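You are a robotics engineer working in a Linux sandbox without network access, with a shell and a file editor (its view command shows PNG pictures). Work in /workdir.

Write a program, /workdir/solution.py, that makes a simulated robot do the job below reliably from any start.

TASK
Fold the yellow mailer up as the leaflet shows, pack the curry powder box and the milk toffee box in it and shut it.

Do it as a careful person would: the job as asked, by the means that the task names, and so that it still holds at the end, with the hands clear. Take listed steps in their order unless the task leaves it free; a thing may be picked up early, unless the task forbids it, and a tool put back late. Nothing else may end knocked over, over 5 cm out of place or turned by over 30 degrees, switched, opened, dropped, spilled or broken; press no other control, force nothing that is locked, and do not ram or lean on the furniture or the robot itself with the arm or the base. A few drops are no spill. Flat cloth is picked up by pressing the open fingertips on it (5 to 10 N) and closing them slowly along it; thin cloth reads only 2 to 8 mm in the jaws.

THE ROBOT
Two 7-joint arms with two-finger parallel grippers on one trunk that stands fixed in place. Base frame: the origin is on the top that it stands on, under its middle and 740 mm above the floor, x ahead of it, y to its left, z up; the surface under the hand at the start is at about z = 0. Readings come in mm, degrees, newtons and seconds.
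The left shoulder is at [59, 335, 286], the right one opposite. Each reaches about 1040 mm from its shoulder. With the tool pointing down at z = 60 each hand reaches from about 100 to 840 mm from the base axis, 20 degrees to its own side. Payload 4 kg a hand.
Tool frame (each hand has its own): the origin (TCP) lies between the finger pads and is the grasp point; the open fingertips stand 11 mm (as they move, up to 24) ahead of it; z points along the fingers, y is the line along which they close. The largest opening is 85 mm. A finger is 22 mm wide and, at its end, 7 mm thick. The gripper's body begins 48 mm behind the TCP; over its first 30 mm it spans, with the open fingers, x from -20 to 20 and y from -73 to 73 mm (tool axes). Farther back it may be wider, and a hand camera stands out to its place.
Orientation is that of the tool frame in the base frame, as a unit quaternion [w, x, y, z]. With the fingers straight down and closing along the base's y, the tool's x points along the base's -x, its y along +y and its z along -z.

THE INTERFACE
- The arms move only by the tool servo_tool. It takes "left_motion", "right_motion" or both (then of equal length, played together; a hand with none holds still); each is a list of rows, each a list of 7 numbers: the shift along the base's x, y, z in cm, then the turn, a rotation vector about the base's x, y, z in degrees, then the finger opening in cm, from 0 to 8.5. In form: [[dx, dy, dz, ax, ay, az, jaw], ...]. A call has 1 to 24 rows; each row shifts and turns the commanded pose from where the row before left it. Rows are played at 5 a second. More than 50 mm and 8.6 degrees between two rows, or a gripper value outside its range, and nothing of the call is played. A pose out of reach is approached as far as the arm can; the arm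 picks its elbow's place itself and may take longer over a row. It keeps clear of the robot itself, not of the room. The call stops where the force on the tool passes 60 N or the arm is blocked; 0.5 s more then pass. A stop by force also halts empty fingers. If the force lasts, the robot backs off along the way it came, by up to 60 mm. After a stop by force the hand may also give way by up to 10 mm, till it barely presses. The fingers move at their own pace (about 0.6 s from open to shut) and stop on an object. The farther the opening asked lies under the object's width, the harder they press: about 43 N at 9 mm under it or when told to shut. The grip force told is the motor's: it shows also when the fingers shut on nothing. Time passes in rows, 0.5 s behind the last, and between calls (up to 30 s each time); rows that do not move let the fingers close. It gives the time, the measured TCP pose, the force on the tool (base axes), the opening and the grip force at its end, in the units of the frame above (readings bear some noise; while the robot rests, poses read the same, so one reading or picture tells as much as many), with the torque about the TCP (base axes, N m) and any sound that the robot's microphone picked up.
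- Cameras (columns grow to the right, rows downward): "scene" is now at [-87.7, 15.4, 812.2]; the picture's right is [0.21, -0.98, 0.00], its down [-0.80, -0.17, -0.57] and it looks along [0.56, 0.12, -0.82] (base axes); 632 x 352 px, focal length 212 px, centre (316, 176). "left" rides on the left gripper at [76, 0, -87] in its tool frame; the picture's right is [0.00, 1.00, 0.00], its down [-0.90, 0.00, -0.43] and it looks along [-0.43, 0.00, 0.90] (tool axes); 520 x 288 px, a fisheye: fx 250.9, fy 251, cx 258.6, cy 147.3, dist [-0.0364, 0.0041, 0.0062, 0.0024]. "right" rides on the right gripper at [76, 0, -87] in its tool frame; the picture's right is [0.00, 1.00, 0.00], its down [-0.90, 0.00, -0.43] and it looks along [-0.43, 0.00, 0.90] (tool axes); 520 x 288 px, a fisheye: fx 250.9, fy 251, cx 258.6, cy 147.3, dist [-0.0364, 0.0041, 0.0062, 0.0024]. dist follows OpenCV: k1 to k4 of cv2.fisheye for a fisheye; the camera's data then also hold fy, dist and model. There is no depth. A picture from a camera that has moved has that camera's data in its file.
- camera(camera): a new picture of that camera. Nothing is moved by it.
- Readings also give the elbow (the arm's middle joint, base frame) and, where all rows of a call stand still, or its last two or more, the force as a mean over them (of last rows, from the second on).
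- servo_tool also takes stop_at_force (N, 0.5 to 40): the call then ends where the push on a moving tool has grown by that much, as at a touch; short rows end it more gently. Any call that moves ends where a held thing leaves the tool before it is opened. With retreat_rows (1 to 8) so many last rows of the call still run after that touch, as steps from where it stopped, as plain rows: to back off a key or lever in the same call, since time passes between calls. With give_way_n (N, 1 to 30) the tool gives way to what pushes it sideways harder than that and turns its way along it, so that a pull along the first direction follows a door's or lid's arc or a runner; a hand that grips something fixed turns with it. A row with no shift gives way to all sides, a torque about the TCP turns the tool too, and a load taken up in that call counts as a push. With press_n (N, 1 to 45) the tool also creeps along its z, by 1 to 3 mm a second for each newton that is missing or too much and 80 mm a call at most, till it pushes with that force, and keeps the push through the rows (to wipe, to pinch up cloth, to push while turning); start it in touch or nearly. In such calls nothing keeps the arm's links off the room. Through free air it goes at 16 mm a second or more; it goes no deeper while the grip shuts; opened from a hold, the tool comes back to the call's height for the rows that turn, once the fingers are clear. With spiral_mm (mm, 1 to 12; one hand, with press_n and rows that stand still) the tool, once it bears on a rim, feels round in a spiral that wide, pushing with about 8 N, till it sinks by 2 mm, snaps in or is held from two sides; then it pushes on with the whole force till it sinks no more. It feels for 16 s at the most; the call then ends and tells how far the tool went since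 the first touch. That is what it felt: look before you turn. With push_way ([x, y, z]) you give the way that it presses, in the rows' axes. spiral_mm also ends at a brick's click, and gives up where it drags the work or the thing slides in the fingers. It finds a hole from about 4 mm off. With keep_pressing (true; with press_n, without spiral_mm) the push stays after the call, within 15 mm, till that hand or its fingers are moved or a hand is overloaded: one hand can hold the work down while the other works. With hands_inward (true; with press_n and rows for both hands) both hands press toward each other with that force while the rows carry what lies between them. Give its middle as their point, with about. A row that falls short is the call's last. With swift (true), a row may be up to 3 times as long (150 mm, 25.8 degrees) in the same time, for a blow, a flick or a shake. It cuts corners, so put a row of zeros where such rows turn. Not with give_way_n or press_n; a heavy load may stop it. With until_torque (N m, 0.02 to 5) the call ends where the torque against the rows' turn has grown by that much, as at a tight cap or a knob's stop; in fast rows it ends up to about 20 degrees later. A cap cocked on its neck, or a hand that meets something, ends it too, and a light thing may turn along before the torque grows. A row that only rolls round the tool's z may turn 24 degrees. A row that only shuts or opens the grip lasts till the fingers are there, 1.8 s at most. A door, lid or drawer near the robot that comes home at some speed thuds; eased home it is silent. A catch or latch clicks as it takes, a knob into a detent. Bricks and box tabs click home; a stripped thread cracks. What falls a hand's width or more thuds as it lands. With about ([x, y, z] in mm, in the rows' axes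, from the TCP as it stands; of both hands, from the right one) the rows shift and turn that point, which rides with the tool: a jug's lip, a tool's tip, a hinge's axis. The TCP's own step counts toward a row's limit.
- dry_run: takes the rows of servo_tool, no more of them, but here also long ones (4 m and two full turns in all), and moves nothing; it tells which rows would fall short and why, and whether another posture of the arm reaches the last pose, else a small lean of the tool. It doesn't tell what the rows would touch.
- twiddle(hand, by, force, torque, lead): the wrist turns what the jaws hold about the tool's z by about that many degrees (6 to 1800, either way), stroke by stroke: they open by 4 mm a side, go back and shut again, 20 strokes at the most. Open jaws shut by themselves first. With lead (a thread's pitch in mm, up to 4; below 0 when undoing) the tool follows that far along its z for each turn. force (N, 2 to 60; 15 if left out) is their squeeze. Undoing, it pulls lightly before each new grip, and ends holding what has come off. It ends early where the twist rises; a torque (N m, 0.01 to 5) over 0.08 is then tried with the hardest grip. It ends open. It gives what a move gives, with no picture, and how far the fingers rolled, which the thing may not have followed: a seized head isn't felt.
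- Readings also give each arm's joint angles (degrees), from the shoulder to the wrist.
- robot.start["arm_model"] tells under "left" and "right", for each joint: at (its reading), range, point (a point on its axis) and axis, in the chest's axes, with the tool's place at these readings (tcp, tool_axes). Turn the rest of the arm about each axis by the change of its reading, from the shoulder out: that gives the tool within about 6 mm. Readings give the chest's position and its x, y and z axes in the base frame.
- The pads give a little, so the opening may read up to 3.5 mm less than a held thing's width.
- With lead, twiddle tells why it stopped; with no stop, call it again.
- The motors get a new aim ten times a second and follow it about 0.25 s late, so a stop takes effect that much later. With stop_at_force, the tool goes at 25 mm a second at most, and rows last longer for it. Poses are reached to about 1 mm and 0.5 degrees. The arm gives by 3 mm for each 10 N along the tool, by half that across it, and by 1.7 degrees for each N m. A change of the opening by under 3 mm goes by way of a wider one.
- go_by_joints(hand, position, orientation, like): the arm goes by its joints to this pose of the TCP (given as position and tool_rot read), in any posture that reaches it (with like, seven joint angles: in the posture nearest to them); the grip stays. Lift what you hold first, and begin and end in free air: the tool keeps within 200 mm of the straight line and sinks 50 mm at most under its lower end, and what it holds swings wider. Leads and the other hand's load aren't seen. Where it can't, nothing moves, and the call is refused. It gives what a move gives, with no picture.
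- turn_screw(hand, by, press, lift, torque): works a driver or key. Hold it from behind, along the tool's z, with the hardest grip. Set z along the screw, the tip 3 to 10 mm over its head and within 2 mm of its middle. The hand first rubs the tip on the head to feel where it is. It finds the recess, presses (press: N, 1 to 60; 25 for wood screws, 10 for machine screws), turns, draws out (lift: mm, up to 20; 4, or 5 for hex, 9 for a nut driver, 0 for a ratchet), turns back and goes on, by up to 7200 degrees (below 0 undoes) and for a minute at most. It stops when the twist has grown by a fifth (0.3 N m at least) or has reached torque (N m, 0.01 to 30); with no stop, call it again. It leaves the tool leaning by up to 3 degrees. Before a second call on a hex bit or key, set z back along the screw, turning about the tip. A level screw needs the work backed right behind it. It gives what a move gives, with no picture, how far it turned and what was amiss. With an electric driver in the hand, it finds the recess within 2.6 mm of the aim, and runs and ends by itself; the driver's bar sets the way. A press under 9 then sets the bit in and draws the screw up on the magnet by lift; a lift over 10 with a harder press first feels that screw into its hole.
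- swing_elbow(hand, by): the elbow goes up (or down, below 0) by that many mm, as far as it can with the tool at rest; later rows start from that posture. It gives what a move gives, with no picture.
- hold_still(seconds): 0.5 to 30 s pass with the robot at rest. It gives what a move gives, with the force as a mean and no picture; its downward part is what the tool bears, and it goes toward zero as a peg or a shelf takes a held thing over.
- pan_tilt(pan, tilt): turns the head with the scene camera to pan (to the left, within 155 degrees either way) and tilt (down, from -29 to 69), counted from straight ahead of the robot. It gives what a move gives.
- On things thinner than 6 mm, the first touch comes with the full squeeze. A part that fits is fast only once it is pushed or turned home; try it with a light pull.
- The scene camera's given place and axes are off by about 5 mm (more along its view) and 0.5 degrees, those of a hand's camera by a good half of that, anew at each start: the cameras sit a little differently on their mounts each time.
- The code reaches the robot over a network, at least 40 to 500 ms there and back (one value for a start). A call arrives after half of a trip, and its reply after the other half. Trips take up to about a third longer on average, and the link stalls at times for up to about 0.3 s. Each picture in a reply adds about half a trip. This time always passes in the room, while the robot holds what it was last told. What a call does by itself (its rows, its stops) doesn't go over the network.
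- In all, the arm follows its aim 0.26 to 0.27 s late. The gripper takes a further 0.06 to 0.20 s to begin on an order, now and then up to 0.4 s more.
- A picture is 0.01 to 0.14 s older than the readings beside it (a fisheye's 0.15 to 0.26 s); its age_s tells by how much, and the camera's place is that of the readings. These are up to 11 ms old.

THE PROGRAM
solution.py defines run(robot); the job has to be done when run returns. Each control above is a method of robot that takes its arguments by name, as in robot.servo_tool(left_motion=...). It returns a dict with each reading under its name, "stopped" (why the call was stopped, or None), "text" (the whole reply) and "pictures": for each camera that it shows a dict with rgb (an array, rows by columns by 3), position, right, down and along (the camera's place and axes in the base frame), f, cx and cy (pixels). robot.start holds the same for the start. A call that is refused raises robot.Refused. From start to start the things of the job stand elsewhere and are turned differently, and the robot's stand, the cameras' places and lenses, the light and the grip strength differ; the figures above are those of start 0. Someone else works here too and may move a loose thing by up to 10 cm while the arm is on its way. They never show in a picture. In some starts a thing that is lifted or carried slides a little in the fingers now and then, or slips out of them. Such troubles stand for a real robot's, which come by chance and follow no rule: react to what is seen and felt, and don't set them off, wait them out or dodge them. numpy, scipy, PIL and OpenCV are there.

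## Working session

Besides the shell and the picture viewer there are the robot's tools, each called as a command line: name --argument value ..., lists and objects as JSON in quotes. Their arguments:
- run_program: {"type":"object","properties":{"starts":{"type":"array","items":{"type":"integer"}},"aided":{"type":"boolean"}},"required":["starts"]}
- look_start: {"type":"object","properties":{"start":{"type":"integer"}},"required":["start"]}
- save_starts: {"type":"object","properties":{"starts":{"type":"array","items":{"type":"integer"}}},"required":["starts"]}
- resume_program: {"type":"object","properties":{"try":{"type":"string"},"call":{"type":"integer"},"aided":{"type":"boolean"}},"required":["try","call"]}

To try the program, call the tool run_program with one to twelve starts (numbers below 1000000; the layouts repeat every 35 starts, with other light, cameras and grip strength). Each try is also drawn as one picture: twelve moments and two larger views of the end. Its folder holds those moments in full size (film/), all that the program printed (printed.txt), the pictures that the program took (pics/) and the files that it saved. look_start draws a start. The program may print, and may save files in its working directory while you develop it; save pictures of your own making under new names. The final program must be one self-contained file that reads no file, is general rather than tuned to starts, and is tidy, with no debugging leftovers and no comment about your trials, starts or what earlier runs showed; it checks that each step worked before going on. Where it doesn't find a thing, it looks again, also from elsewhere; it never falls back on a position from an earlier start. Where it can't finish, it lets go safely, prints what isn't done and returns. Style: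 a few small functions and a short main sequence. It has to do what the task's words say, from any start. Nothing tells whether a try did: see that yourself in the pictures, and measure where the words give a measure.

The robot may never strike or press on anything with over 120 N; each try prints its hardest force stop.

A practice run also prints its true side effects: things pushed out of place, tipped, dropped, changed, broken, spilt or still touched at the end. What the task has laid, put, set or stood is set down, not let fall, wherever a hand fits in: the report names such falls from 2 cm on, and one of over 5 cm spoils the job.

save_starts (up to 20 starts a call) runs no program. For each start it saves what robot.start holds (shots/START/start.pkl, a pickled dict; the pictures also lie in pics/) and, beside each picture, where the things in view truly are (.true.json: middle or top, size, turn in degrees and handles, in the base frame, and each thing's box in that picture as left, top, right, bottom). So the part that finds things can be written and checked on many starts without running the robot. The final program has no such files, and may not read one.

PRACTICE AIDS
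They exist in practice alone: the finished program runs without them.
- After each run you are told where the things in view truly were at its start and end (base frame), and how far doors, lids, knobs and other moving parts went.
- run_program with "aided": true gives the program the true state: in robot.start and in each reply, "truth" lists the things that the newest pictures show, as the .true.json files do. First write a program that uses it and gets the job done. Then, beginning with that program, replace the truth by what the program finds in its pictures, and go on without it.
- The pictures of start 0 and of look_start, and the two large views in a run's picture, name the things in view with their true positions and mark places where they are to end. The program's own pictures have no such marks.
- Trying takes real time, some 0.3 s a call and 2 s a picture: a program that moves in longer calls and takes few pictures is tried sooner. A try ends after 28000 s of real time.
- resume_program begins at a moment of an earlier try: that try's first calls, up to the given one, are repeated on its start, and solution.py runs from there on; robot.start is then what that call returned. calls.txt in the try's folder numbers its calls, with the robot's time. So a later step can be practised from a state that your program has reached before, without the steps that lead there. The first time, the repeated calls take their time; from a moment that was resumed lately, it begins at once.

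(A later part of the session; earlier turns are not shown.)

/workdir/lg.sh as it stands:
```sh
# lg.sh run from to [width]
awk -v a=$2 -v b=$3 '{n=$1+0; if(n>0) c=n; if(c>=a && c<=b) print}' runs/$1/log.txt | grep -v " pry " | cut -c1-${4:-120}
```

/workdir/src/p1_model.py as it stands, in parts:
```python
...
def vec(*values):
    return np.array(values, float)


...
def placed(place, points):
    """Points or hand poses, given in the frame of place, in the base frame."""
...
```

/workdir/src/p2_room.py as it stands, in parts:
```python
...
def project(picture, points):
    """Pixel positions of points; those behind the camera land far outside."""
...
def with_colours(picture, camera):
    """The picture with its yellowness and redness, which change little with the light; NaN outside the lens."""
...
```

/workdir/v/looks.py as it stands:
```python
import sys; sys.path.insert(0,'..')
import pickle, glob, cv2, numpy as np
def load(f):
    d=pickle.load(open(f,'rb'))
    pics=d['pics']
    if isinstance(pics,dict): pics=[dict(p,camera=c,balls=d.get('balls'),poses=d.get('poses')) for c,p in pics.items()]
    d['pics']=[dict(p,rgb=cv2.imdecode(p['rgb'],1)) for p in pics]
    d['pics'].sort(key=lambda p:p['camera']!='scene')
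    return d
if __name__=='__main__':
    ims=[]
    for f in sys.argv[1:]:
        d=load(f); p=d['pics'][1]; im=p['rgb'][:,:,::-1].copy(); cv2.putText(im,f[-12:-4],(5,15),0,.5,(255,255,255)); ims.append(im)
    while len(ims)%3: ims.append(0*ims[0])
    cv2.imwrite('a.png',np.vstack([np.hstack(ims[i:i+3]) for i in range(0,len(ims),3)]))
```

run_program --starts '[25,12,3,4,24,1,0]' --aided true

```text
start 25: the program ran to its end; ended at 3051 s after 1306 calls; force stops 0; side effects: none; picture: runs/081_start25/film.png
truly, at the start (base frame, mm): yellow mailer middle [536.0, 473.0, 2.0], turned 155.0 degrees; curry powder box middle [804.0, 441.0, 9.0], turned -89.0 degrees; yellow mailer inside top [535.0, 470.0, 3.0], turned 155.0 degrees; milk toffee box middle [228.0, 382.0, 9.0], turned 88.0 degrees; leaflet middle [530.0, 51.0, 133.0], turned 180.0 degrees; yellow mailer right back ear middle [405.0, 445.0, 2.0], turned to 0.0 degrees (shut 90.0, open 0.0); leaflet middle [530.0, -162.0, 133.0], turned 0.0 degrees; yellow mailer right lid wing middle [378.0, 368.0, 2.0], turned to 0.0 degrees (shut 90.0, open 0.0); yellow mailer right outer wall middle [428.0, 523.0, 2.0], turned to -0.0 degrees (shut 90.0, open 0.0); yellow mailer back wall middle [502.0, 399.0, 2.0], turned to -0.0 degrees (shut 90.0, open 0.0); yellow mailer right wall top middle [398.0, 538.0, 2.0], turned to -0.0 degrees (shut 90.0, open 0.0); yellow mailer lid middle [468.0, 326.0, 2.0], turned to -0.0 degrees (shut 90.0, open 0.0); yellow mailer right inner wall middle [368.0, 551.0, 2.0], turned to -0.0 degrees (shut 90.0, open 0.0); yellow mailer right front ear middle [473.0, 592.0, 2.0], turned to -0.0 degrees (shut 90.0, open 0.0); yellow mailer tuck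 flap middle [436.0, 256.0, 2.0], turned to -0.0 degrees (shut 90.0, open 0.0); yellow mailer front wall middle [571.0, 547.0, 2.0], turned to 0.0 degrees (shut 90.0, open 0.0)
truly, at the end (base frame, mm): yellow mailer lid middle [556.0, 295.0, 73.0], turned to 82.3 degrees (shut 90.0, open 0.0); yellow mailer left wall top middle [510.0, 223.0, 63.0], turned to 88.5 degrees (shut 90.0, open 0.0); yellow mailer tuck flap middle [597.0, 263.0, 56.0], turned to 94.2 degrees (shut 90.0, open 0.0); yellow mailer left lid wing middle [513.0, 232.0, 51.0], turned to 92.9 degrees (shut 90.0, open 0.0); yellow mailer left inner wall middle [512.0, 226.0, 33.0], turned to 90.8 degrees (shut 90.0, open 0.0); yellow mailer front wall middle [603.0, 259.0, 32.0], turned to 89.7 degrees (shut 90.0, open 0.0); yellow mailer left outer wall middle [508.0, 220.0, 32.0], turned to 89.5 degrees (shut 90.0, open 0.0); yellow mailer right wall top middle [613.0, 358.0, 63.0], turned to 87.5 degrees (shut 90.0, open 0.0); yellow mailer back wall middle [519.0, 323.0, 32.0], turned to 85.6 degrees (shut 90.0, open 0.0); leaflet middle [530.0, 51.0, 133.0], turned 180.0 degrees; yellow mailer right inner wall middle [611.0, 355.0, 33.0], turned to 91.8 degrees (shut 90.0, open 0.0); yellow mailer right outer wall middle [615.0, 361.0, 32.0], turned to 89.5 degrees (shut 90.0, open 0.0); wide pierced sleeve middle [195.0, -455.0, 38.0], turned 0.0 degrees; leaflet middle [530.0, -162.0, 133.0], turned 0.0 degrees
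truly, parts that move: yellow mailer right back ear turns from 90 (shut) to 0 (open) degrees: 0 at the start, -28.4 to 171.9 on the way, 89.4 at the end; yellow mailer right lid wing turns from 90 (shut) to 0 (open) degrees: 0 at the start, 0 to 162.3 on the way, 93.3 at the end; yellow mailer right outer wall turns from 90 (shut) to 0 (open) degrees: -0 at the start, -0.1 to 90.5 on the way, 89.5 at the end; yellow mailer back wall turns from 90 (shut) to 0 (open) degrees: -0 at the start, -0 to 148.6 on the way, 85.6 at the end; yellow mailer right wall top turns from 90 (shut) to 0 (open) degrees: -0 at the start, -0.7 to 93.5 on the way, 87.5 at the end; yellow mailer lid turns from 90 (shut) to 0 (open) degrees: -0 at the start, -4 to 84.6 on the way, 82.3 at the end; yellow mailer right inner wall turns from 90 (shut) to 0 (open) degrees: -0 at the start, -0 to 135.9 on the way, 91.8 at the end; yellow mailer right front ear turns from 90 (shut) to 0 (open) degrees: -0 at the start, -76.5 to 164.4 on the way, 89.4 at the end

start 12: the program ran to its end; ended at 2939 s after 1314 calls; force stops 1, the hardest at 60 N; side effects: none; picture: runs/081_start12/film.png
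truly, at the start (base frame, mm): yellow mailer middle [466.0, 427.0, 2.0], turned -174.0 degrees; curry powder box middle [843.0, 416.0, 9.0], turned 21.0 degrees; yellow mailer inside top [466.0, 423.0, 3.0], turned -174.0 degrees; milk toffee box middle [213.0, 219.0, 9.0], turned -95.0 degrees; leaflet middle [530.0, 46.0, 133.0], turned 180.0 degrees; yellow mailer front wall middle [457.0, 509.0, 2.0], turned to 0.0 degrees (shut 90.0, open 0.0); yellow mailer right front ear middle [350.0, 496.0, 2.0], turned to -0.0 degrees (shut 90.0, open 0.0); yellow mailer right outer wall middle [348.0, 414.0, 2.0], turned to -0.0 degrees (shut 90.0, open 0.0); yellow mailer right wall top middle [314.0, 411.0, 2.0], turned to -0.0 degrees (shut 90.0, open 0.0); yellow mailer back wall middle [475.0, 346.0, 2.0], turned to -0.0 degrees (shut 90.0, open 0.0); yellow mailer right back ear middle [368.0, 336.0, 2.0], turned to 0.0 degrees (shut 90.0, open 0.0); yellow mailer right inner wall middle [281.0, 407.0, 2.0], turned to -0.0 degrees (shut 90.0, open 0.0); yellow mailer left front ear middle [564.0, 519.0, 2.0], turned to -0.0 degrees (shut 90.0, open 0.0); yellow mailer left outer wall middle [584.0, 440.0, 2.0], turned to -0.0 degrees (shut 90.0, open 0.0); yellow mailer left back ear middle [581.0, 359.0, 2.0], turned to 0.0 degrees (shut 90.0, open 0.0); yellow mailer left wall top middle [618.0, 444.0, 2.0], turned to -0.0 degrees (shut 90.0, open 0.0)
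truly, at the end (base frame, mm): yellow mailer left wall top middle [456.0, 189.0, 63.0], turned to 89.4 degrees (shut 90.0, open 0.0); yellow mailer lid middle [522.0, 244.0, 73.0], turned to 84.3 degrees (shut 90.0, open 0.0); yellow mailer left lid wing middle [460.0, 197.0, 51.0], turned to 88.7 degrees (shut 90.0, open 0.0); yellow mailer tuck flap middle [552.0, 199.0, 57.0], turned to 91.9 degrees (shut 90.0, open 0.0); yellow mailer left outer wall middle [454.0, 187.0, 32.0], turned to 89.5 degrees (shut 90.0, open 0.0); yellow mailer left back ear middle [439.0, 216.0, 33.0], turned to 89.4 degrees (shut 90.0, open 0.0); yellow mailer front wall middle [556.0, 193.0, 32.0], turned to 89.6 degrees (shut 90.0, open 0.0); yellow mailer back wall middle [497.0, 281.0, 32.0], turned to 83.5 degrees (shut 90.0, open 0.0); leaflet middle [530.0, 46.0, 133.0], turned -180.0 degrees; yellow mailer right wall top middle [598.0, 283.0, 63.0], turned to 89.3 degrees (shut 90.0, open 0.0); yellow mailer right inner wall middle [595.0, 281.0, 33.0], turned to 90.1 degrees (shut 90.0, open 0.0); yellow mailer right outer wall middle [601.0, 285.0, 32.0], turned to 89.5 degrees (shut 90.0, open 0.0); leaflet middle [531.0, -158.0, 133.0], turned 2.0 degrees
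truly, parts that move: yellow mailer front wall turns from 90 (shut) to 0 (open) degrees: 0 at the start, 0 to 161.2 on the way, 89.6 at the end; yellow mailer right front ear turns from 90 (shut) to 0 (open) degrees: -0 at the start, -78.3 to 113.5 on the way, 89.4 at the end; yellow mailer right outer wall turns from 90 (shut) to 0 (open) degrees: -0 at the start, -0.1 to 90.5 on the way, 89.5 at the end; yellow mailer right wall top turns from 90 (shut) to 0 (open) degrees: -0 at the start, -0.6 to 92.6 on the way, 89.3 at the end; yellow mailer back wall turns from 90 (shut) to 0 (open) degrees: -0 at the start, -0 to 150.7 on the way, 83.5 at the end; yellow mailer right back ear turns from 90 (shut) to 0 (open) degrees: 0 at the start, -36.1 to 171.7 on the way, 89.4 at the end; yellow mailer right inner wall turns from 90 (shut) to 0 (open) degrees: -0 at the start, -0.4 to 137.5 on the way, 90.1 at the end; yellow mailer left front ear turns from 90 (shut) to 0 (open) degrees: -0 at the start, -78.3 to 164 on the way, 89.4 at the end

start 3: the program ran to its end; ended at 2354 s after 1113 calls; force stops 0; side effects: none; picture: runs/081_start3/film.png
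truly, at the start (base frame, mm): yellow mailer middle [537.0, 423.0, 2.0], turned -175.0 degrees; curry powder box middle [851.0, 400.0, 9.0], turned -31.0 degrees; yellow mailer inside top [538.0, 419.0, 3.0], turned -175.0 degrees; milk toffee box middle [282.0, 203.0, 9.0], turned -18.0 degrees; yellow mailer right front ear middle [423.0, 493.0, 2.0], turned to -0.0 degrees (shut 90.0, open 0.0); yellow mailer front wall middle [530.0, 504.0, 2.0], turned to 0.0 degrees (shut 90.0, open 0.0); leaflet middle [530.0, 46.0, 133.0], turned 180.0 degrees; yellow mailer right outer wall middle [419.0, 412.0, 2.0], turned to -0.0 degrees (shut 90.0, open 0.0); yellow mailer left front ear middle [637.0, 513.0, 2.0], turned to -0.0 degrees (shut 90.0, open 0.0); yellow mailer right wall top middle [385.0, 408.0, 2.0], turned to -0.0 degrees (shut 90.0, open 0.0); yellow mailer right inner wall middle [352.0, 405.0, 2.0], turned to -0.0 degrees (shut 90.0, open 0.0); yellow mailer left outer wall middle [656.0, 434.0, 2.0], turned to -0.0 degrees (shut 90.0, open 0.0); yellow mailer right back ear middle [438.0, 333.0, 2.0], turned to 0.0 degrees (shut 90.0, open 0.0); yellow mailer back wall middle [545.0, 341.0, 2.0], turned to -0.0 degrees (shut 90.0, open 0.0); yellow mailer left wall top middle [690.0, 437.0, 2.0], turned to -0.0 degrees (shut 90.0, open 0.0); leaflet middle [530.0, -162.0, 133.0], turned 0.0 degrees
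truly, at the end (base frame, mm): wide pierced sleeve middle [195.0, -455.0, 38.0], turned 0.0 degrees
truly, parts that move: yellow mailer right front ear turns from 90 (shut) to 0 (open) degrees: -0 at the start, -78.4 to 167.1 on the way, 89.4 at the end; yellow mailer front wall turns from 90 (shut) to 0 (open) degrees: 0 at the start, 0 to 161.2 on the way, 89.1 at the end; yellow mailer right outer wall turns from 90 (shut) to 0 (open) degrees: -0 at the start, -0.1 to 90.5 on the way, 89.6 at the end; yellow mailer left front ear turns from 90 (shut) to 0 (open) degrees: -0 at the start, -78.4 to 164 on the way, 89.4 at the end; yellow mailer right wall top turns from 90 (shut) to 0 (open) degrees: -0 at the start, -1 to 90.8 on the way, 86.3 at the end; yellow mailer right inner wall turns from 90 (shut) to 0 (open) degrees: -0 at the start, -0 to 137 on the way, 93 at the end; yellow mailer left outer wall turns from 90 (shut) to 0 (open) degrees: -0 at the start, -0.1 to 90.5 on the way, 89.5 at the end; yellow mailer right back ear turns from 90 (shut) to 0 (open) degrees: 0 at the start, -28.2 to 170.8 on the way, 89.4 at the end

start 4: the program ran to its end; ended at 3612 s after 1441 calls; force stops 0; side effects: none; picture: runs/081_start4/film.png
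truly, at the start (base frame, mm): yellow mailer middle [536.0, 469.0, 2.0], turned -149.0 degrees; curry powder box middle [910.0, 434.0, 9.0], turned 114.0 degrees; yellow mailer inside top [538.0, 466.0, 3.0], turned -149.0 degrees; milk toffee box middle [228.0, 349.0, 9.0], turned 129.0 degrees; leaflet middle [530.0, 46.0, 133.0], turned 180.0 degrees; yellow mailer front wall middle [493.0, 539.0, 2.0], turned to 0.0 degrees (shut 90.0, open 0.0); yellow mailer right front ear middle [402.0, 482.0, 2.0], turned to -0.0 degrees (shut 90.0, open 0.0); yellow mailer left front ear middle [586.0, 594.0, 2.0], turned to -0.0 degrees (shut 90.0, open 0.0); leaflet middle [530.0, -162.0, 133.0], turned 0.0 degrees; yellow mailer right outer wall middle [434.0, 407.0, 2.0], turned to -0.0 degrees (shut 90.0, open 0.0); yellow mailer right wall top middle [405.0, 390.0, 2.0], turned to -0.0 degrees (shut 90.0, open 0.0); yellow mailer left outer wall middle [637.0, 531.0, 2.0], turned to -0.0 degrees (shut 90.0, open 0.0); yellow mailer right inner wall middle [377.0, 373.0, 2.0], turned to -0.0 degrees (shut 90.0, open 0.0); yellow mailer left wall top middle [666.0, 549.0, 2.0], turned to -0.0 degrees (shut 90.0, open 0.0); yellow mailer back wall middle [578.0, 399.0, 2.0], turned to -0.0 degrees (shut 90.0, open 0.0); yellow mailer left inner wall middle [694.0, 566.0, 2.0], turned to -0.0 degrees (shut 90.0, open 0.0)
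truly, at the end (base frame, mm): yellow mailer lid middle [340.0, 458.0, 73.0], turned to 83.1 degrees (shut 90.0, open 0.0); yellow mailer tuck flap middle [304.0, 497.0, 56.0], turned to 93.3 degrees (shut 90.0, open 0.0); yellow mailer right wall top middle [272.0, 406.0, 63.0], turned to 78.9 degrees (shut 90.0, open 0.0); yellow mailer left wall top middle [396.0, 522.0, 63.0], turned to 87.3 degrees (shut 90.0, open 0.0); yellow mailer front wall middle [299.0, 502.0, 32.0], turned to 89.6 degrees (shut 90.0, open 0.0); yellow mailer right lid wing middle [280.0, 409.0, 51.0], turned to 88.7 degrees (shut 90.0, open 0.0); yellow mailer right inner wall middle [274.0, 409.0, 34.0], turned to 100.3 degrees (shut 90.0, open 0.0); yellow mailer left inner wall middle [394.0, 519.0, 33.0], turned to 92.0 degrees (shut 90.0, open 0.0); yellow mailer back wall middle [371.0, 424.0, 32.0], turned to 84.8 degrees (shut 90.0, open 0.0); yellow mailer right outer wall middle [269.0, 404.0, 32.0], turned to 89.6 degrees (shut 90.0, open 0.0); yellow mailer left outer wall middle [399.0, 524.0, 32.0], turned to 89.5 degrees (shut 90.0, open 0.0); wide pierced sleeve middle [195.0, -455.0, 38.0], turned 0.0 degrees; steel barrel middle [-50.0, 360.0, 35.0], turned 180.0 degrees
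truly, parts that move: yellow mailer front wall turns from 90 (shut) to 0 (open) degrees: 0 at the start, 0 to 161.6 on the way, 89.6 at the end; yellow mailer right front ear turns from 90 (shut) to 0 (open) degrees: -0 at the start, -78.8 to 164.7 on the way, 89.5 at the end; yellow mailer left front ear turns from 90 (shut) to 0 (open) degrees: -0 at the start, -78.8 to 145.7 on the way, 89.4 at the end; yellow mailer right outer wall turns from 90 (shut) to 0 (open) degrees: -0 at the start, -0.1 to 90.5 on the way, 89.6 at the end; yellow mailer right wall top turns from 90 (shut) to 0 (open) degrees: -0 at the start, -0.3 to 92.5 on the way, 78.9 at the end; yellow mailer left outer wall turns from 90 (shut) to 0 (open) degrees: -0 at the start, -0 to 90.5 on the way, 89.5 at the end; yellow mailer right inner wall turns from 90 (shut) to 0 (open) degrees: -0 at the start, -0 to 135.4 on the way, 100.3 at the end; yellow mailer left wall top turns from 90 (shut) to 0 (open) degrees: -0 at the start, -0.1 to 95.1 on the way, 87.3 at the end

start 24: the program ran to its end; ended at 1826 s after 691 calls; force stops 0; side effects: press barrel was pushed out of place; picture: runs/081_start24/film.png
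truly, at the start (base frame, mm): yellow mailer middle [183.0, 21.0, 2.0], turned 95.0 degrees; curry powder box middle [-1.0, -167.0, 9.0], turned 172.0 degrees; yellow mailer inside top [179.0, 20.0, 3.0], turned 95.0 degrees; milk toffee box middle [161.0, 282.0, 9.0], turned -178.0 degrees; yellow mailer left front ear middle [274.0, -79.0, 2.0], turned to -0.0 degrees (shut 90.0, open 0.0); yellow mailer front wall middle [265.0, 28.0, 2.0], turned to 0.0 degrees (shut 90.0, open 0.0); yellow mailer left outer wall middle [194.0, -98.0, 2.0], turned to -0.0 degrees (shut 90.0, open 0.0); yellow mailer left wall top middle [198.0, -132.0, 2.0], turned to -0.0 degrees (shut 90.0, open 0.0); yellow mailer right front ear middle [253.0, 135.0, 2.0], turned to -0.0 degrees (shut 90.0, open 0.0); yellow mailer left inner wall middle [201.0, -164.0, 2.0], turned to -0.0 degrees (shut 90.0, open 0.0); yellow mailer right outer wall middle [172.0, 139.0, 2.0], turned to -0.0 degrees (shut 90.0, open 0.0); yellow mailer left back ear middle [113.0, -94.0, 2.0], turned to 0.0 degrees (shut 90.0, open 0.0); yellow mailer right inner wall middle [166.0, 206.0, 2.0], turned to -0.0 degrees (shut 90.0, open 0.0); yellow mailer back wall middle [101.0, 13.0, 2.0], turned to -0.0 degrees (shut 90.0, open 0.0); yellow mailer right wall top middle [169.0, 173.0, 2.0], turned to -0.0 degrees (shut 90.0, open 0.0)
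truly, at the end (base frame, mm): yellow mailer middle [317.0, -102.0, 55.0], turned 125.0 degrees; curry powder box middle [111.0, -211.0, 9.0], turned -38.0 degrees; milk toffee box middle [109.0, 631.0, 9.0], turned -170.0 degrees; steel barrel middle [44.0, 611.0, 35.0], turned 110.0 degrees; brass die middle [110.0, 710.0, 11.0], turned 90.0 degrees; ring cradle middle [230.0, 667.0, 7.0], turned 95.0 degrees; dough roll middle [-5.0, 700.0, 32.0], turned 90.0 degrees; dough saucer middle [-5.0, 700.0, 3.0], turned 90.0 degrees; press stand middle [70.0, 900.0, 103.0], turned 90.0 degrees
truly, parts that move: yellow mailer left front ear turns from 90 (shut) to 0 (open) degrees: -0 at the start, -78.4 to 170.9 on the way, 87.3 at the end; yellow mailer front wall turns from 90 (shut) to 0 (open) degrees: 0 at the start, 0 to 161.2 on the way, 85 at the end; yellow mailer left outer wall turns from 90 (shut) to 0 (open) degrees: -0 at the start, -0.1 to 0.7 on the way, 0 at the end; yellow mailer left wall top turns from 90 (shut) to 0 (open) degrees: -0 at the start, -0.1 to 1.3 on the way, 0.5 at the end; yellow mailer right front ear turns from 90 (shut) to 0 (open) degrees: -0 at the start, -78.4 to 165.3 on the way, 84.8 at the end; yellow mailer left inner wall turns from 90 (shut) to 0 (open) degrees: -0 at the start, -0 to 0.1 on the way, 0 at the end; yellow mailer right outer wall turns from 90 (shut) to 0 (open) degrees: -0 at the start, -0 to 0.9 on the way, 0.8 at the end; yellow mailer left back ear turns from 90 (shut) to 0 (open) degrees: 0 at the start, -34.7 to 0.3 on the way, -9.9 at the end

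start 1: the program ran to its end; ended at 2522 s after 1205 calls; force stops 0; side effects: press barrel was pushed out of place; picture: runs/081_start1/film.png
truly, at the start (base frame, mm): yellow mailer middle [209.0, 39.0, 2.0], turned 96.0 degrees; curry powder box middle [188.0, -357.0, 9.0], turned 165.0 degrees; yellow mailer inside top [205.0, 38.0, 3.0], turned 96.0 degrees; milk toffee box middle [214.0, 454.0, 9.0], turned 40.0 degrees; yellow mailer left front ear middle [300.0, -59.0, 2.0], turned to -0.0 degrees (shut 90.0, open 0.0); yellow mailer right front ear middle [277.0, 155.0, 2.0], turned to -0.0 degrees (shut 90.0, open 0.0); yellow mailer front wall middle [290.0, 48.0, 2.0], turned to 0.0 degrees (shut 90.0, open 0.0); yellow mailer left outer wall middle [221.0, -79.0, 2.0], turned to -0.0 degrees (shut 90.0, open 0.0); yellow mailer left wall top middle [225.0, -113.0, 2.0], turned to -0.0 degrees (shut 90.0, open 0.0); yellow mailer left inner wall middle [229.0, -146.0, 2.0], turned to -0.0 degrees (shut 90.0, open 0.0); yellow mailer right inner wall middle [188.0, 224.0, 2.0], turned to -0.0 degrees (shut 90.0, open 0.0); yellow mailer right wall top middle [192.0, 191.0, 2.0], turned to -0.0 degrees (shut 90.0, open 0.0); yellow mailer right outer wall middle [196.0, 157.0, 2.0], turned to -0.0 degrees (shut 90.0, open 0.0); yellow mailer left back ear middle [140.0, -77.0, 2.0], turned to 0.0 degrees (shut 90.0, open 0.0); yellow mailer back wall middle [127.0, 30.0, 2.0], turned to -0.0 degrees (shut 90.0, open 0.0)
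truly, at the end (base frame, mm): yellow mailer middle [256.0, -20.0, 2.0], turned 77.0 degrees; curry powder box middle [96.0, -355.0, 9.0], turned 166.0 degrees; yellow mailer inside top [252.0, -20.0, 3.0], turned 77.0 degrees; milk toffee box middle [111.0, 599.0, 9.0], turned -20.0 degrees; yellow mailer tuck flap middle [196.0, -7.0, 189.0], turned to 0.7 degrees (shut 90.0, open 0.0); yellow mailer lid middle [199.0, -8.0, 112.0], turned to 1.3 degrees (shut 90.0, open 0.0); yellow mailer left lid wing middle [177.0, -105.0, 112.0], turned to 0.0 degrees (shut 90.0, open 0.0); yellow mailer left wall top middle [237.0, -104.0, 63.0], turned to 82.6 degrees (shut 90.0, open 0.0); yellow mailer front wall middle [310.0, -33.0, 32.0], turned to 83.2 degrees (shut 90.0, open 0.0); yellow mailer left front ear middle [269.0, -111.0, 33.0], turned to 89.4 degrees (shut 90.0, open 0.0); yellow mailer left inner wall middle [238.0, -100.0, 34.0], turned to 96.7 degrees (shut 90.0, open 0.0); yellow mailer left outer wall middle [236.0, -107.0, 32.0], turned to 89.5 degrees (shut 90.0, open 0.0); yellow mailer right lid wing middle [221.0, 89.0, 112.0], turned to -1.3 degrees (shut 90.0, open 0.0); yellow mailer right wall top middle [275.0, 63.0, 63.0], turned to 86.7 degrees (shut 90.0, open 0.0); yellow mailer back wall middle [204.0, -9.0, 32.0], turned to 86.0 degrees (shut 90.0, open 0.0); yellow mailer right front ear middle [306.0, 55.0, 33.0], turned to 89.4 degrees (shut 90.0, open 0.0)
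truly, parts that move: yellow mailer left front ear turns from 90 (shut) to 0 (open) degrees: -0 at the start, -78 to 163.6 on the way, 89.4 at the end; yellow mailer right front ear turns from 90 (shut) to 0 (open) degrees: -0 at the start, -78 to 126.8 on the way, 89.4 at the end; yellow mailer front wall turns from 90 (shut) to 0 (open) degrees: 0 at the start, 0 to 161.1 on the way, 83.2 at the end; yellow mailer left outer wall turns from 90 (shut) to 0 (open) degrees: -0 at the start, -0.1 to 90.5 on the way, 89.5 at the end; yellow mailer left wall top turns from 90 (shut) to 0 (open) degrees: -0 at the start, -0.1 to 94.1 on the way, 82.6 at the end; yellow mailer left inner wall turns from 90 (shut) to 0 (open) degrees: -0 at the start, -0 to 136.6 on the way, 96.7 at the end; yellow mailer right inner wall turns from 90 (shut) to 0 (open) degrees: -0 at the start, -0.1 to 134.9 on the way, 92.6 at the end; yellow mailer right wall top turns from 90 (shut) to 0 (open) degrees: -0 at the start, -0 to 88.2 on the way, 86.7 at the end

start 0: the program ran to its end; ended at 904 s after 385 calls; force stops 0; side effects: none; picture: runs/081_start0/film.png
truly, at the start (base frame, mm): yellow mailer middle [608.0, 417.0, 2.0], turned 174.0 degrees; curry powder box middle [795.0, 200.0, 9.0], turned -25.0 degrees; yellow mailer inside top [607.0, 413.0, 3.0], turned 174.0 degrees; milk toffee box middle [302.0, 297.0, 9.0], turned -159.0 degrees; stove tank middle [530.0, -425.0, 101.0], turned 0.0 degrees; heat shield middle [325.0, -340.0, 46.0], turned 0.0 degrees; yellow mailer right inner wall middle [423.0, 438.0, 2.0], turned to 0.0 degrees (shut 90.0, open 0.0); yellow mailer right wall top middle [456.0, 434.0, 2.0], turned to 0.0 degrees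 (shut 90.0, open 0.0); yellow mailer right front ear middle [510.0, 509.0, 2.0], turned to -0.0 degrees (shut 90.0, open 0.0); leaflet middle [530.0, -162.0, 133.0], turned 0.0 degrees; yellow mailer right outer wall middle [489.0, 430.0, 2.0], turned to -0.0 degrees (shut 90.0, open 0.0); yellow mailer right back ear middle [492.0, 349.0, 2.0], turned to -0.0 degrees (shut 90.0, open 0.0); yellow mailer front wall middle [617.0, 499.0, 2.0], turned to 0.0 degrees (shut 90.0, open 0.0); pan support middle [798.0, -403.0, 11.0], turned 10.0 degrees; wide pierced sleeve middle [195.0, -455.0, 38.0], turned 0.0 degrees
truly, at the end (base frame, mm): curry powder box middle [118.0, 108.0, 9.0], turned 36.0 degrees; milk toffee box middle [230.0, -121.0, 9.0], turned -72.0 degrees; wide pierced sleeve middle [195.0, -455.0, 38.0], turned 0.0 degrees; yellow mailer right lid wing middle [469.0, 466.0, 112.0], turned to 0.0 degrees (shut 90.0, open 0.0)
truly, parts that move: yellow mailer right inner wall turns from 90 (shut) to 0 (open) degrees: 0 at the start, 0 to 0.2 on the way, 0.2 at the end; yellow mailer right wall top turns from 90 (shut) to 0 (open) degrees: 0 at the start, -0.2 to 0.1 on the way, 0.1 at the end; yellow mailer right front ear turns from 90 (shut) to 0 (open) degrees: -0 at the start, -77.1 to 0.2 on the way, -40.5 at the end; yellow mailer right outer wall turns from 90 (shut) to 0 (open) degrees: -0 at the start, -0 to 0.3 on the way, -0 at the end; yellow mailer right back ear turns from 90 (shut) to 0 (open) degrees: -0 at the start, -35.9 to 0.3 on the way, -13.2 at the end; yellow mailer front wall turns from 90 (shut) to 0 (open) degrees: 0 at the start, 0 to 160.8 on the way, 81.5 at the end; yellow mailer left front ear turns from 90 (shut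) to 0 (open) degrees: -0 at the start, -77.1 to -0 on the way, -40.6 at the end; yellow mailer back wall turns from 90 (shut) to 0 (open) degrees: 0.1 at the start, 0 to 150.7 on the way, 86.2 at the end
```

```bash
cd /workdir; cp -r src src_081; for s in 25 12 3 4; do echo "--- $s"; grep -E "AT |^[a-zA-Z]|>>" runs/081_start$s/log.txt | grep -v "click" | sed -E 's/ \[[-0-9 ]*\] (\[[-0-9 ]*\] )*t=/ t=/' | awk '{printf "%s; ", substr($0,1,110)} END {print ""}' | sed -E 's/ cpu=[0-9]+//g; s/AT //g' | cut -c1-2300; done
```

```text
--- 25
SURVEY [535 473 155] [796 440 90] [226 386 89] [804 441 -89] [228 382 88]; 56 fold wall [525 431 154] -1 left t=167; 174 lift lid [483 374 48] -1 left t=408; 251 fold wall [486 376 48] -1 left t=548; 317 fold ear [530 380 58] ('back ear', 1) left t=790; 376 fold ear [431 381 58] ('front ear', 1) left t=917; 433 fold ear [351 386 73] ('front ear', -1) right t=1036; 511 fold ear [290 386 73] ('back ear', -1) right t=1214; 547 rais side [291 385 73] 1 left t=1292; 622 lock side [290 392 104] 1 left t=1438; 689 rais side [364 299 210] -1 left t=1585; 753 lock side [366 302 210] -1 left t=1706; 807 pack packing [369 304 210] left t=1824; 861 pack packing [346 284 210] right t=1943; 915 bend wing [330 264 225] -1 left t=2067; 980 bend wing [368 265 360] 1 left t=2237; 1035 bend wing [406 325 315] -1 left t=2373; 1095 bend flap [487 285 330] 1 left t=2530; 1158 shut lid [546 289 406] 1 left t=2687; 1208 shut lid [549 288 407] 1 left t=2806; 1258 shut lid [553 286 409] 1 left t=2927; END cpu 432; 
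--- 12
SURVEY [465 427 -174] [836 414 20] [209 218 85] [843 416 21] [213 219 -95]; 29 fold wall [465 427 -174] -1 left t=64; 132 lift lid [425 410 -309] -1 left t=304; 208 fold wall [428 414 -310] -1 left t=440; 251 fold ear [435 413 -312] ('back ear', 1) left t=536; 291 fold ear [431 423 -304] ('front ear', 1) left t=622; >> stopped in row 16 (right hand): the force on the tool passed its limit at 60 N (the readings are from after; folding an ear: the left arm was stopped in row 16 (right hand): the force on the tool passed its limit at 60 ; 349 fold ear [385 382 -290] ('front ear', -1) right t=748; 405 fold ear [386 382 -290] ('back ear', -1) right t=873; >> the right upper arm leant on something, up to 44 N; >> the right upper arm leant on something, up to 50 N; >> the right upper arm leant on something, up to 50 N; 449 rais side [386 382 -290] 1 left t=988; 524 lock side [305 387 -259] 1 left t=1134; 591 fold ear [299 390 -255] ('back ear', 1) left t=1303; 631 rais side [298 391 -256] 1 left t=1390; 691 lock side [297 374 -255] 1 left t=1515; 760 rais side [407 318 -147] -1 left t=1685; 822 lock side [401 313 -148] -1 left t=1803; 894 pack packing [403 316 -147] left t=1950; 947 pack packing [362 274 -147] right t=2063; 999 bend wing [342 276 -132] -1 left t=2174; 1060 bend wing [360 276 2] 1 left t=2333; 1115 bend flap [317 238 18] 1 left t=2473; 1176 shut lid [516 240 33] 1 left t=2624; 1226 shut lid [520 237 34] 1 right t=2745; refused go_by_joints it found no way there; nothing moved; refused go_by_joints it found no way there; nothing moved; refused go_by_joints it found no way there; nothing moved; refused go_by_joints it found no way there; nothing moved; refused go_by_joints it found no way there; nothing moved; shutting the lid: the right hand fell short: there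 is no free way; 1263 shut lid [524 235 32] 1 right t=2834; END cpu 276; 
--- 3
SURVEY [537 421 -175] [844 399 150] [278 202 162] [851 400 -31] [282 203 -18]; 79 fold wall [502 437 -192] -1 left t=184; 157 lift lid [504 360 -312] -1 left t=327; 234 fold wall [507 362 -312] -1 left t=452; 276 fold ear [557 356 -310] ('back ear', 1) left t=542; 333 fold ear [439 359 -310] ('front ear', 1) left t=693; 415 fold ear [359 400 -294] ('front ear', -1) right t=868; 471 fold ear [361 400 -295] ('back ear', -1) right t=975; 513 rais side [361 401 -294] 1 left t=1070; 589 lock side [323 385 -264] 1 left t=1216; 656 rais side [351 266 -156] -1 left t=1359; 721 lock side [353 267 -155] -1 left t=1471; 789 pack packing [354 268 -154] left t=1600; 823 pack packing [352 267 -154] right t=1661; 878 bend wing [372 266 -139] -1 left t=1775; 943 bend wing [411 245 -5] 1 left t=1938; 998 bend flap [412 244 11] 1 left t=2083; 1059 shut lid [532 304 56] 1 left t=2229; END cpu 253; 
--- 4
SURVEY [538 468 -149] [900 434 112] [228 344 129] [910 434 114] [228 349 129]; 58 fold wall [504 376 -133] -1 left t=163; 136 lift lid [374 396 -59] 1 left t=349; 212 fold wall [375 401 -59] 1 left t=490; folding an ear: the milk toffee box slipped out of the fingers; 306 fold ear [377 404 -118] ('back ear', -1) left t=745; 349 fold ear [377 406 -118] ('front ear', -1) left t=851; 408 fold ear [377 394 -85] ('front ear', 1) right t=998; 486 fold ear [398 294 20] ('back ear', 1) left t=1193; 559 fold ear [360 255 21] ('back ear', 1) left t=1364; 599 rais side [361 259 22] 1 left t=1456; 681 lock side [284 299 82] 1 left t=1627; 748 rais side [363 260 203] -1 left t=1799; 813 lock side [362 259 204] -1 left t=1939; 880 pack packing [365 261 205] left t=2113; 917 pack packing [365 260 205] left t=2205; 989 bend wing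 [374 262 221] -1 left t=2379; 1050 bend wing [406 291 221] -1 left t=2542; 1117 bend wing [409 290 356] 1 left t=2722; 1177 bend flap [427 286 371] 1 left t=2878; 1239 bend wing [445 325 311] -1 left t=3043; 1302 shut lid [330 446 236] 1 left t=3233; 1349 shut lid [338 456 222] 1 left t=3363; 1395 shut lid [337 459 222] 1 left t=3487; END cpu 387; 
```

View /workdir/runs/081_start25/film.png

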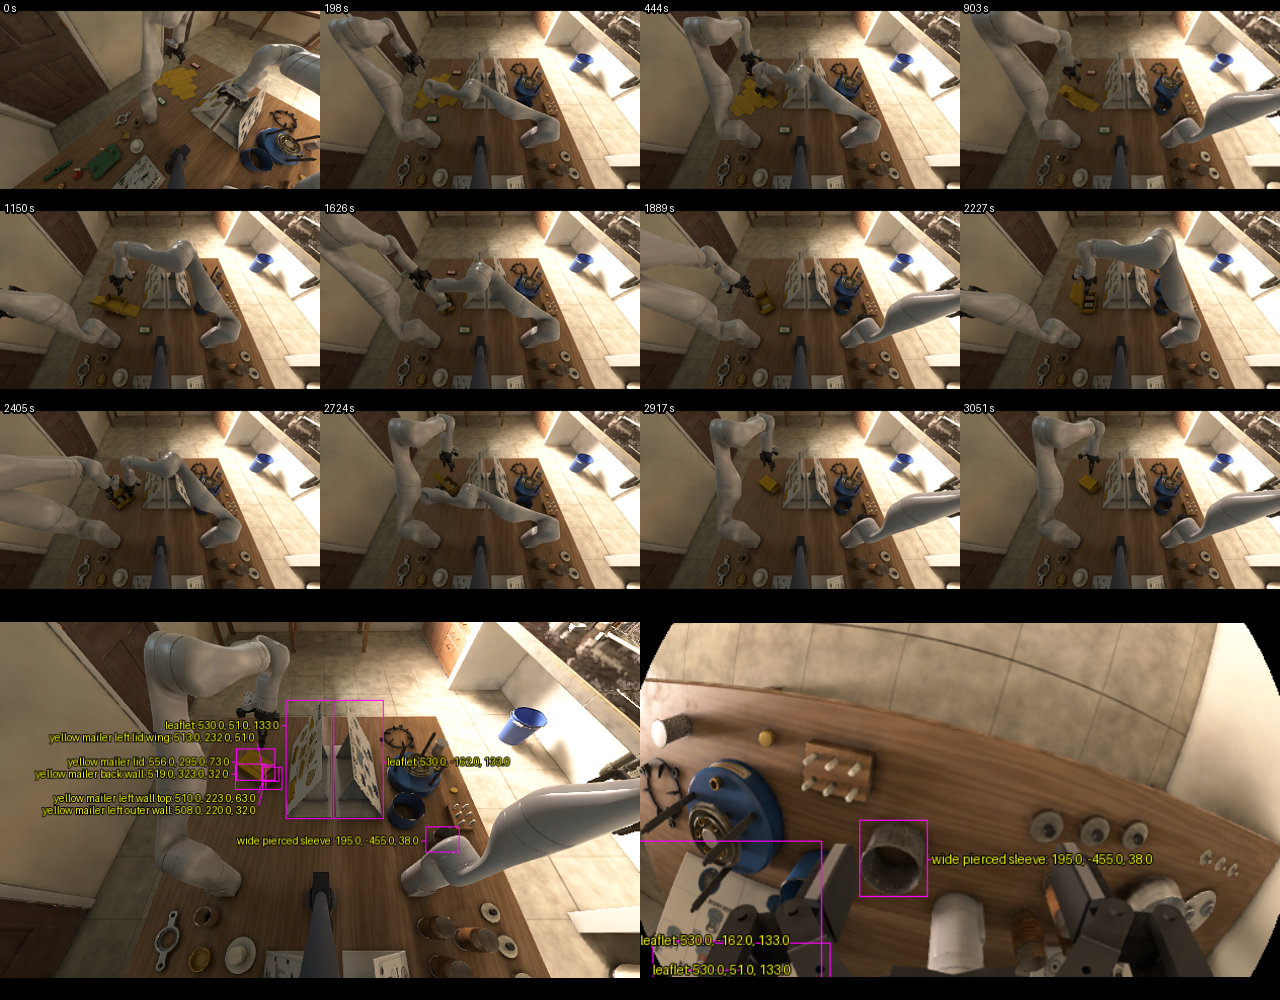

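```bash
cd /workdir; ./lg.sh 081_start25 1158 1210 170 | grep -v travel; echo; ./lg.sh 081_start3 1059 1113 170 | grep -v travel; grep -h -o '"name": "yellow mailer lid"[^}]*}' -r runs/081_start3/pics/*.json | tail -1
```

```text
1158 LOOK [546 289 406] F=90 B=85 T=43 fe+=90 be+=90 w+=95 o+=89 t+=82 i+=97 fe-=90 be-=90 w-=94 o-=89 t-=82 i-=97 | v2 s0.84 1s e(0.5,-1.8,0.4)
1158 AT shut lid [546 289 406] 1 left [-30 30 90] [0 53 0] [0 0 0] t=2687 cpu=7
1169 shut_lid R[0 63 13] f[0 -0 0] |
1174 LOOK [546 289 406] F=89 B=85 T=44 fe+=90 be+=90 w+=94 o+=89 t+=82 i+=97 fe-=90 be-=90 w-=94 o-=89 t-=82 i-=97 | v1 s0.78 0s e(0.6,-1.8,0.3)
1179 shut_lid L[-0 -15 101] f[0 -4 4] j46.6 | B=91 T=106 L=54 i-=90 m[-0 2 -1 0]
1180 shut_lid L[0 -17 70] f[-1 -1 10] j61.0 | L=77 T=101
1181 touch L[0 -18 70] f[-1 -1 4] j59.6 |
1183 shut_lid L[0 -16 89] f[0 1 -0] j59.6 | L=72 T=103
1185 grip L[-0 -19 82] f[-0 0 0] | B=83 L=84 T=92 m[1 -3 1 0]
1187 touch L[1 -26 81] f[-0 1 3] |
1189 shut_lid L[-2 -24 108] f[0 1 -1] |
1190 let_go R[-0 64 20] f[1 1 0] |
1191 let_go R[-1 64 84] f[0 -0 -1] |
1208 LOOK [549 288 407] F=90 B=84 L=86 T=90 fe+=90 be+=90 w+=94 o+=90 t+=88 i+=92 fe-=90 be-=90 w-=94 o-=89 t-=82 i-=97 | v2 s0.77 10s e(0.7,-1.8,0.3)
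1208 AT shut lid [549 288 407] 1 left [-40 30 45] [-5 -27 0] [0 0 0] t=2806 cpu=0

1059 LOOK [532 304 56] F=90 B=83 T=42 fe+=90 be+=90 w+=93 o+=89 t+=82 i+=97 fe-=90 be-=90 w-=90 o-=89 t-=82 i-=97 | v2 s0.85 1s e(1.0,-0.3,0.3)
1059 AT shut lid [532 304 56] 1 left [-30 30 90] [0 53 0] [0 0 0] t=2229 cpu=8
1070 shut_lid R[0 64 14] f[-0 0 0] |
1075 LOOK [533 304 56] F=90 B=83 T=43 fe+=90 be+=90 w+=92 o+=89 t+=82 i+=97 fe-=90 be-=90 w-=90 o-=89 t-=82 i-=97 | v1 s0.80 0s e(0.7,-0.3,0.2)
1080 shut_lid L[-0 -13 106] f[-1 -5 4] j46.6 | B=91 T=100 L=51 m[1 3 0 1]
1081 shut_lid L[1 -17 70] f[-1 -1 6] j59.5 | L=78
1082 touch L[0 -18 64] f[-0 -2 -0] j60.2 | L=87 T=93
1084 shut_lid L[-0 -16 84] f[-1 -0 0] j59.5 | m[1 -8 0 0]
1088 touch L[-0 -25 61] f[-0 -0 1] | L=91 T=88
1089 grip L[-0 -25 61] f[-1 -1 0] | t+=86
1090 shut_lid L[-0 -23 91] f[-0 1 -0] |
1091 let_go R[-1 65 19] f[0 1 0] |
1092 let_go R[-0 65 83] f[-1 0 -1] |
1110 LOOK [539 300 56] F=91 B=91 L=89 T=88 fe+=90 be+=90 w+=92 o+=89 t+=82 i+=97 fe-=90 be-=90 w-=90 o-=89 t-=82 i-=97 | v2 s0.83 2s e(0.7,-0.8,-0.2)
END cpu 253
```

```bash
cd /workdir; grep -h GOOD runs/081_start{25,12,3,4}/log.txt | tail -30; cd v; cat > e1.py <<'E'
from ev import *
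ims=[]
for run,n in (('081_start25',1158),('081_start12',1176),('081_start3',1059),('081_start4',1302)):
    d=load(f'../runs/{run}/look{n:04d}.pkl'); row=[]
    for p in [p for p in d['pics'] if p['camera']!='scene'][:2]:
        p=with_colours(p,p['camera']); c=project(p,placed(d['tplace'],vec((0,0,30))))[0]
        row.append(cv2.resize(cv2.getRectSubPix((p['rgb'][:,:,::-1]*1.3).clip(0,255).astype(np.uint8),(200,200),tuple(map(float,c))),None,fx=1.8,fy=1.8,interpolation=cv2.INTER_CUBIC))
    ims.append(np.vstack(row))
cv2.imwrite('a.png',np.hstack(ims))
E
python e1.py
```

```text
121 GOOD curry [738 242 87] M [-277 78] moved 3 e(-1.4,-2.1)
141 GOOD milk [226 385 88] M [246 179] moved 1 e(2.9,2.6)
307 GOOD curry [738 505 87] M [216 -110] moved 5 e(1.1,-0.9)
812 GOOD curry [738 300 87] M [-318 188] moved 2 e(-1.4,-1.6)
835 GOOD curry [330 277 118] M [47 4] moved 29 e(1.9,-1.8)
870 GOOD milk [138 117 89] M [264 40] moved 3 e(-0.0,0.5)
886 GOOD milk [369 293 120] M [-24 4] moved 3 e(-0.4,-0.3)
98 GOOD milk [212 220 86] M [275 183] moved 3 e(-0.9,-1.6)
884 GOOD curry [842 416 22] M [-423 153] moved 6 e(-1.4,0.5)
899 GOOD curry [739 420 22] M [-339 95] moved 1 e(-1.7,1.2)
921 GOOD curry [367 289 120] M [44 3] moved 27 e(-1.5,0.7)
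956 GOOD milk [140 92 86] M [285 34] moved 2 e(0.5,0.0)
974 GOOD milk [380 283 123] M [-20 3] moved 1 e(-0.8,-0.8)
38 GOOD milk [282 200 162] M [275 196] moved 4 e(0.8,-2.4)
381 GOOD milk [170 178 162] M [-313 93] moved 2 e(1.7,-2.1)
779 GOOD curry [850 399 149] M [-504 96] moved 7 e(0.1,-1.1)
794 GOOD curry [739 392 149] M [-400 54] moved 2 e(-0.9,-0.5)
815 GOOD curry [314 246 115] M [46 3] moved 28 e(-1.8,1.9)
832 GOOD milk [141 89 162] M [267 68] moved 1 e(0.0,0.0)
848 GOOD milk [370 272 116] M [-19 3] moved 1 e(0.3,-0.8)
263 GOOD milk [225 348 129] M [-33 -156] moved 4 e(1.1,3.0)
271 GOOD milk [202 105 132] M [161 -304] moved 15 e(1.0,2.1)
531 GOOD milk [205 104 132] M [-250 -112] moved 3 e(-1.8,0.5)
870 GOOD curry [910 432 114] M [-567 73] moved 11 e(-2.0,0.4)
885 GOOD curry [740 419 132] M [-408 14] moved 1 e(-1.1,0.3)
909 GOOD curry [326 240 113] M [44 3] moved 26 e(-1.7,-1.3)
921 GOOD milk [200 -30 132] M [270 195] moved 1 e(-2.1,-0.1)
928 GOOD milk [223 42 134] M [220 139] moved 75 e(-2.1,0.6)
939 GOOD milk [222 44 132] M [219 137] moved 2 e(-0.7,-0.0)
957 GOOD milk [386 266 114] M [-22 3] moved 1 e(-1.0,0.3)
```

View /workdir/v/a.png

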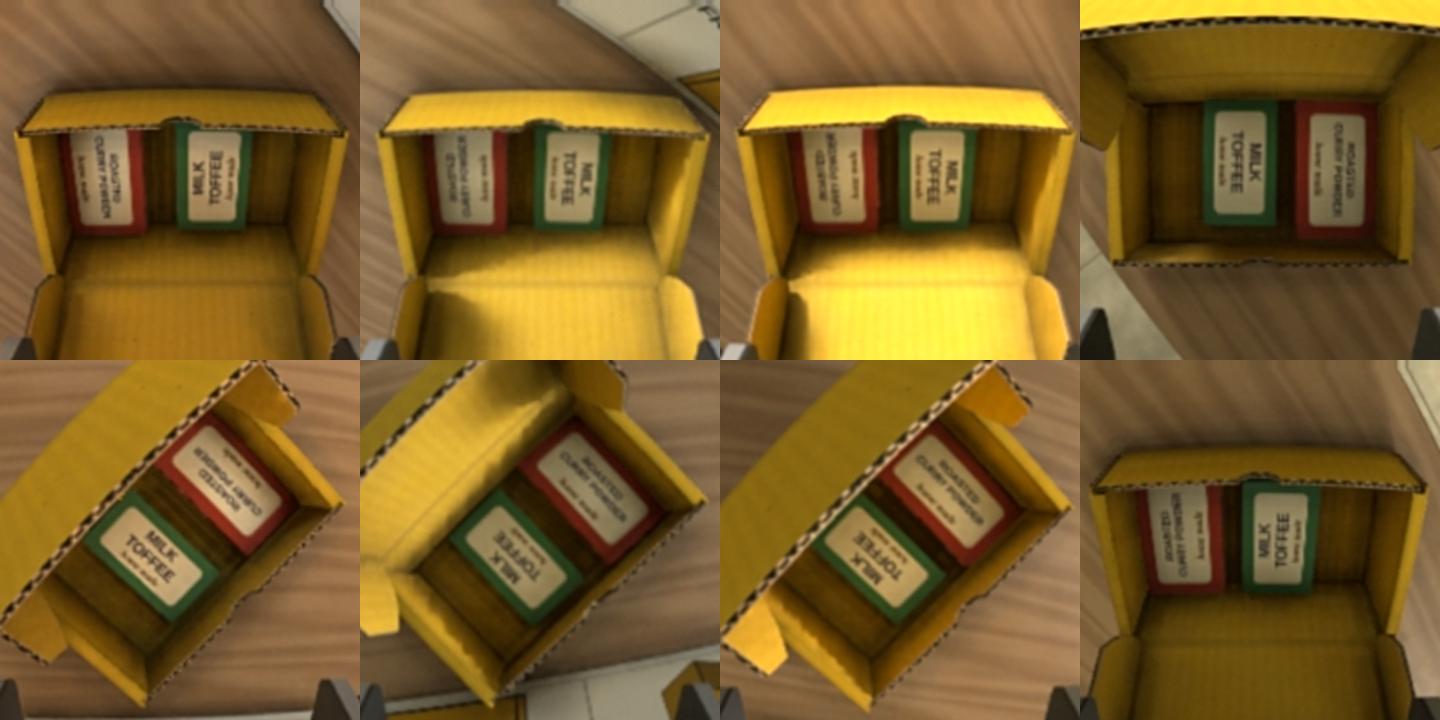

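```bash
cd /workdir; ./lg.sh 081_start25 815 888 150 | grep -vE "travel|LOOK|go_|pick_up"; echo; ./lg.sh 081_start25 915 1095 170 | grep -E "LOOK|bend_wing|AT|grip" | sed -E 's/fe\+=90 be\+=90//; s/o\+=.* be-=90//; s/o-=.. t-=.. i-=..//' | head -42
```

```text
822 touch L[18 3 5] f[-0 0 2] j52.6 |
823 grip L[18 3 8] f[0 1 0] j63.0 | m[2 1 -0 0]
824 release L[17 2 94] f[-0 0 -1] j63.0 |
829 pack_good L[5 3 10] f[-0 -0 0] |
830 pack_good L[-1 2 81] f[0 -1 0] |
835 GOOD curry [330 277 118] M [47 4] moved 29 e(1.9,-1.8)
848 pinch_front L[1 -50 30] f[0 0 0] j2.7 |
849 slide L[27 -45 30] f[0 0 -0] j2.7 | F=90 m[26 6 -0 1]
851 slide L[-1 -52 83] f[-1 -0 -1] j49.9 | m[-2 -1 -0 0]
861 AT pack packing [346 284 210] right [0 0 270] t=1943 cpu=5
870 GOOD milk [138 117 89] M [264 40] moved 3 e(-0.0,0.5)
879 touch R[-21 3 5] f[-0 -0 -0] j48.1 |
880 grip R[-21 3 6] f[-0 -1 0] j57.0 | i+=90 m[-4 1 -0 0]
881 release R[-21 1 90] f[-1 -0 1] j57.0 |
886 GOOD milk [369 293 120] M [-24 4] moved 3 e(-0.4,-0.3)

915 LOOK [330 264 225] F=90 B=87   w-=-14  | v2 s0.78 3s e(-0.4,0.0,-0.2)
915 AT bend wing [330 264 225] -1 left [25 0 0] [7 19 150] t=2067 cpu=8
930 LOOK [328 266 225] F=90 B=87   w-=-14  | v1 s0.74 0s e(0.2,1.2,-0.1)
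935 bend_wing L[-57 26 86] f[-1 -2 1] | w-=146 B=91
936 bend_wing L[-47 34 85] f[-1 -1 -0] | w-=153 B=85
937 grip L[-47 34 85] f[-1 -1 -2] | w-=147 t+=89 L=-4
938 bend_wing L[-104 35 92] f[1 -1 -0] | w-=83 L=-1
939 bend_wing L[-117 35 172] f[-1 0 1] |
957 LOOK [328 265 225] F=90 B=84   w-=84  | v2 s0.82 4s e(-0.3,0.5,-0.0)
980 LOOK [368 265 360] F=90 B=84   w-=83  | v2 s0.82 1s e(0.0,-0.9,0.2)
980 AT bend wing [368 265 360] 1 left [-15 0 180] [-7 19 30] t=2237 cpu=6
990 LOOK [367 265 360] F=89 B=85   w-=84  | v1 s0.82 0s e(1.2,-0.9,-0.4)
995 bend_wing L[54 34 93] f[1 -1 -0] | w+=151 B=88 w-=72 m[-2 2 1 1]
996 bend_wing L[47 42 92] f[1 -2 -1] | w+=162 B=84 m[0 0 -0 0]
998 bend_wing L[104 40 92] f[-0 -0 0] | w+=94
999 bend_wing L[120 38 173] f[-1 0 0] |
1017 LOOK [366 265 360] F=89 B=84  w+=95  w-=72  | v2 s0.81 3s e(1.7,-0.2,0.0)
1035 LOOK [406 325 315] F=89 B=85  w+=94  w-=72  | v2 s0.82 1s e(0.6,-0.5,-0.0)
1035 AT bend wing [406 325 315] -1 left [15 0 0] [7 19 150] t=2373 cpu=4
1049 LOOK [405 325 315] F=87 B=85  w+=94  w-=73  | v1 s0.76 0s e(2.1,-0.4,0.1)
1055 bend_wing L[-54 35 93] f[-1 -0 -0] | w-=144
1056 bend_wing L[-47 43 93] f[0 -1 0] | w-=160 L=-4 m[3 2 -1 0]
1058 bend_wing L[-104 37 92] f[0 -0 -1] | w-=93 L=-1
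1059 bend_wing L[-119 37 172] f[0 1 -1] |
1077 LOOK [406 325 315] F=89 B=86  w+=95  w-=94  | v2 s0.82 3s e(1.6,-0.7,-0.1)
1095 LOOK [487 285 330] F=89 B=86  w+=95  w-=94  | v2 s0.81 3s e(1.4,-0.8,-0.1)
1095 AT bend flap [487 285 330] 1 left [-25 0 180] [-0 4 0] t=2530 cpu=12
```

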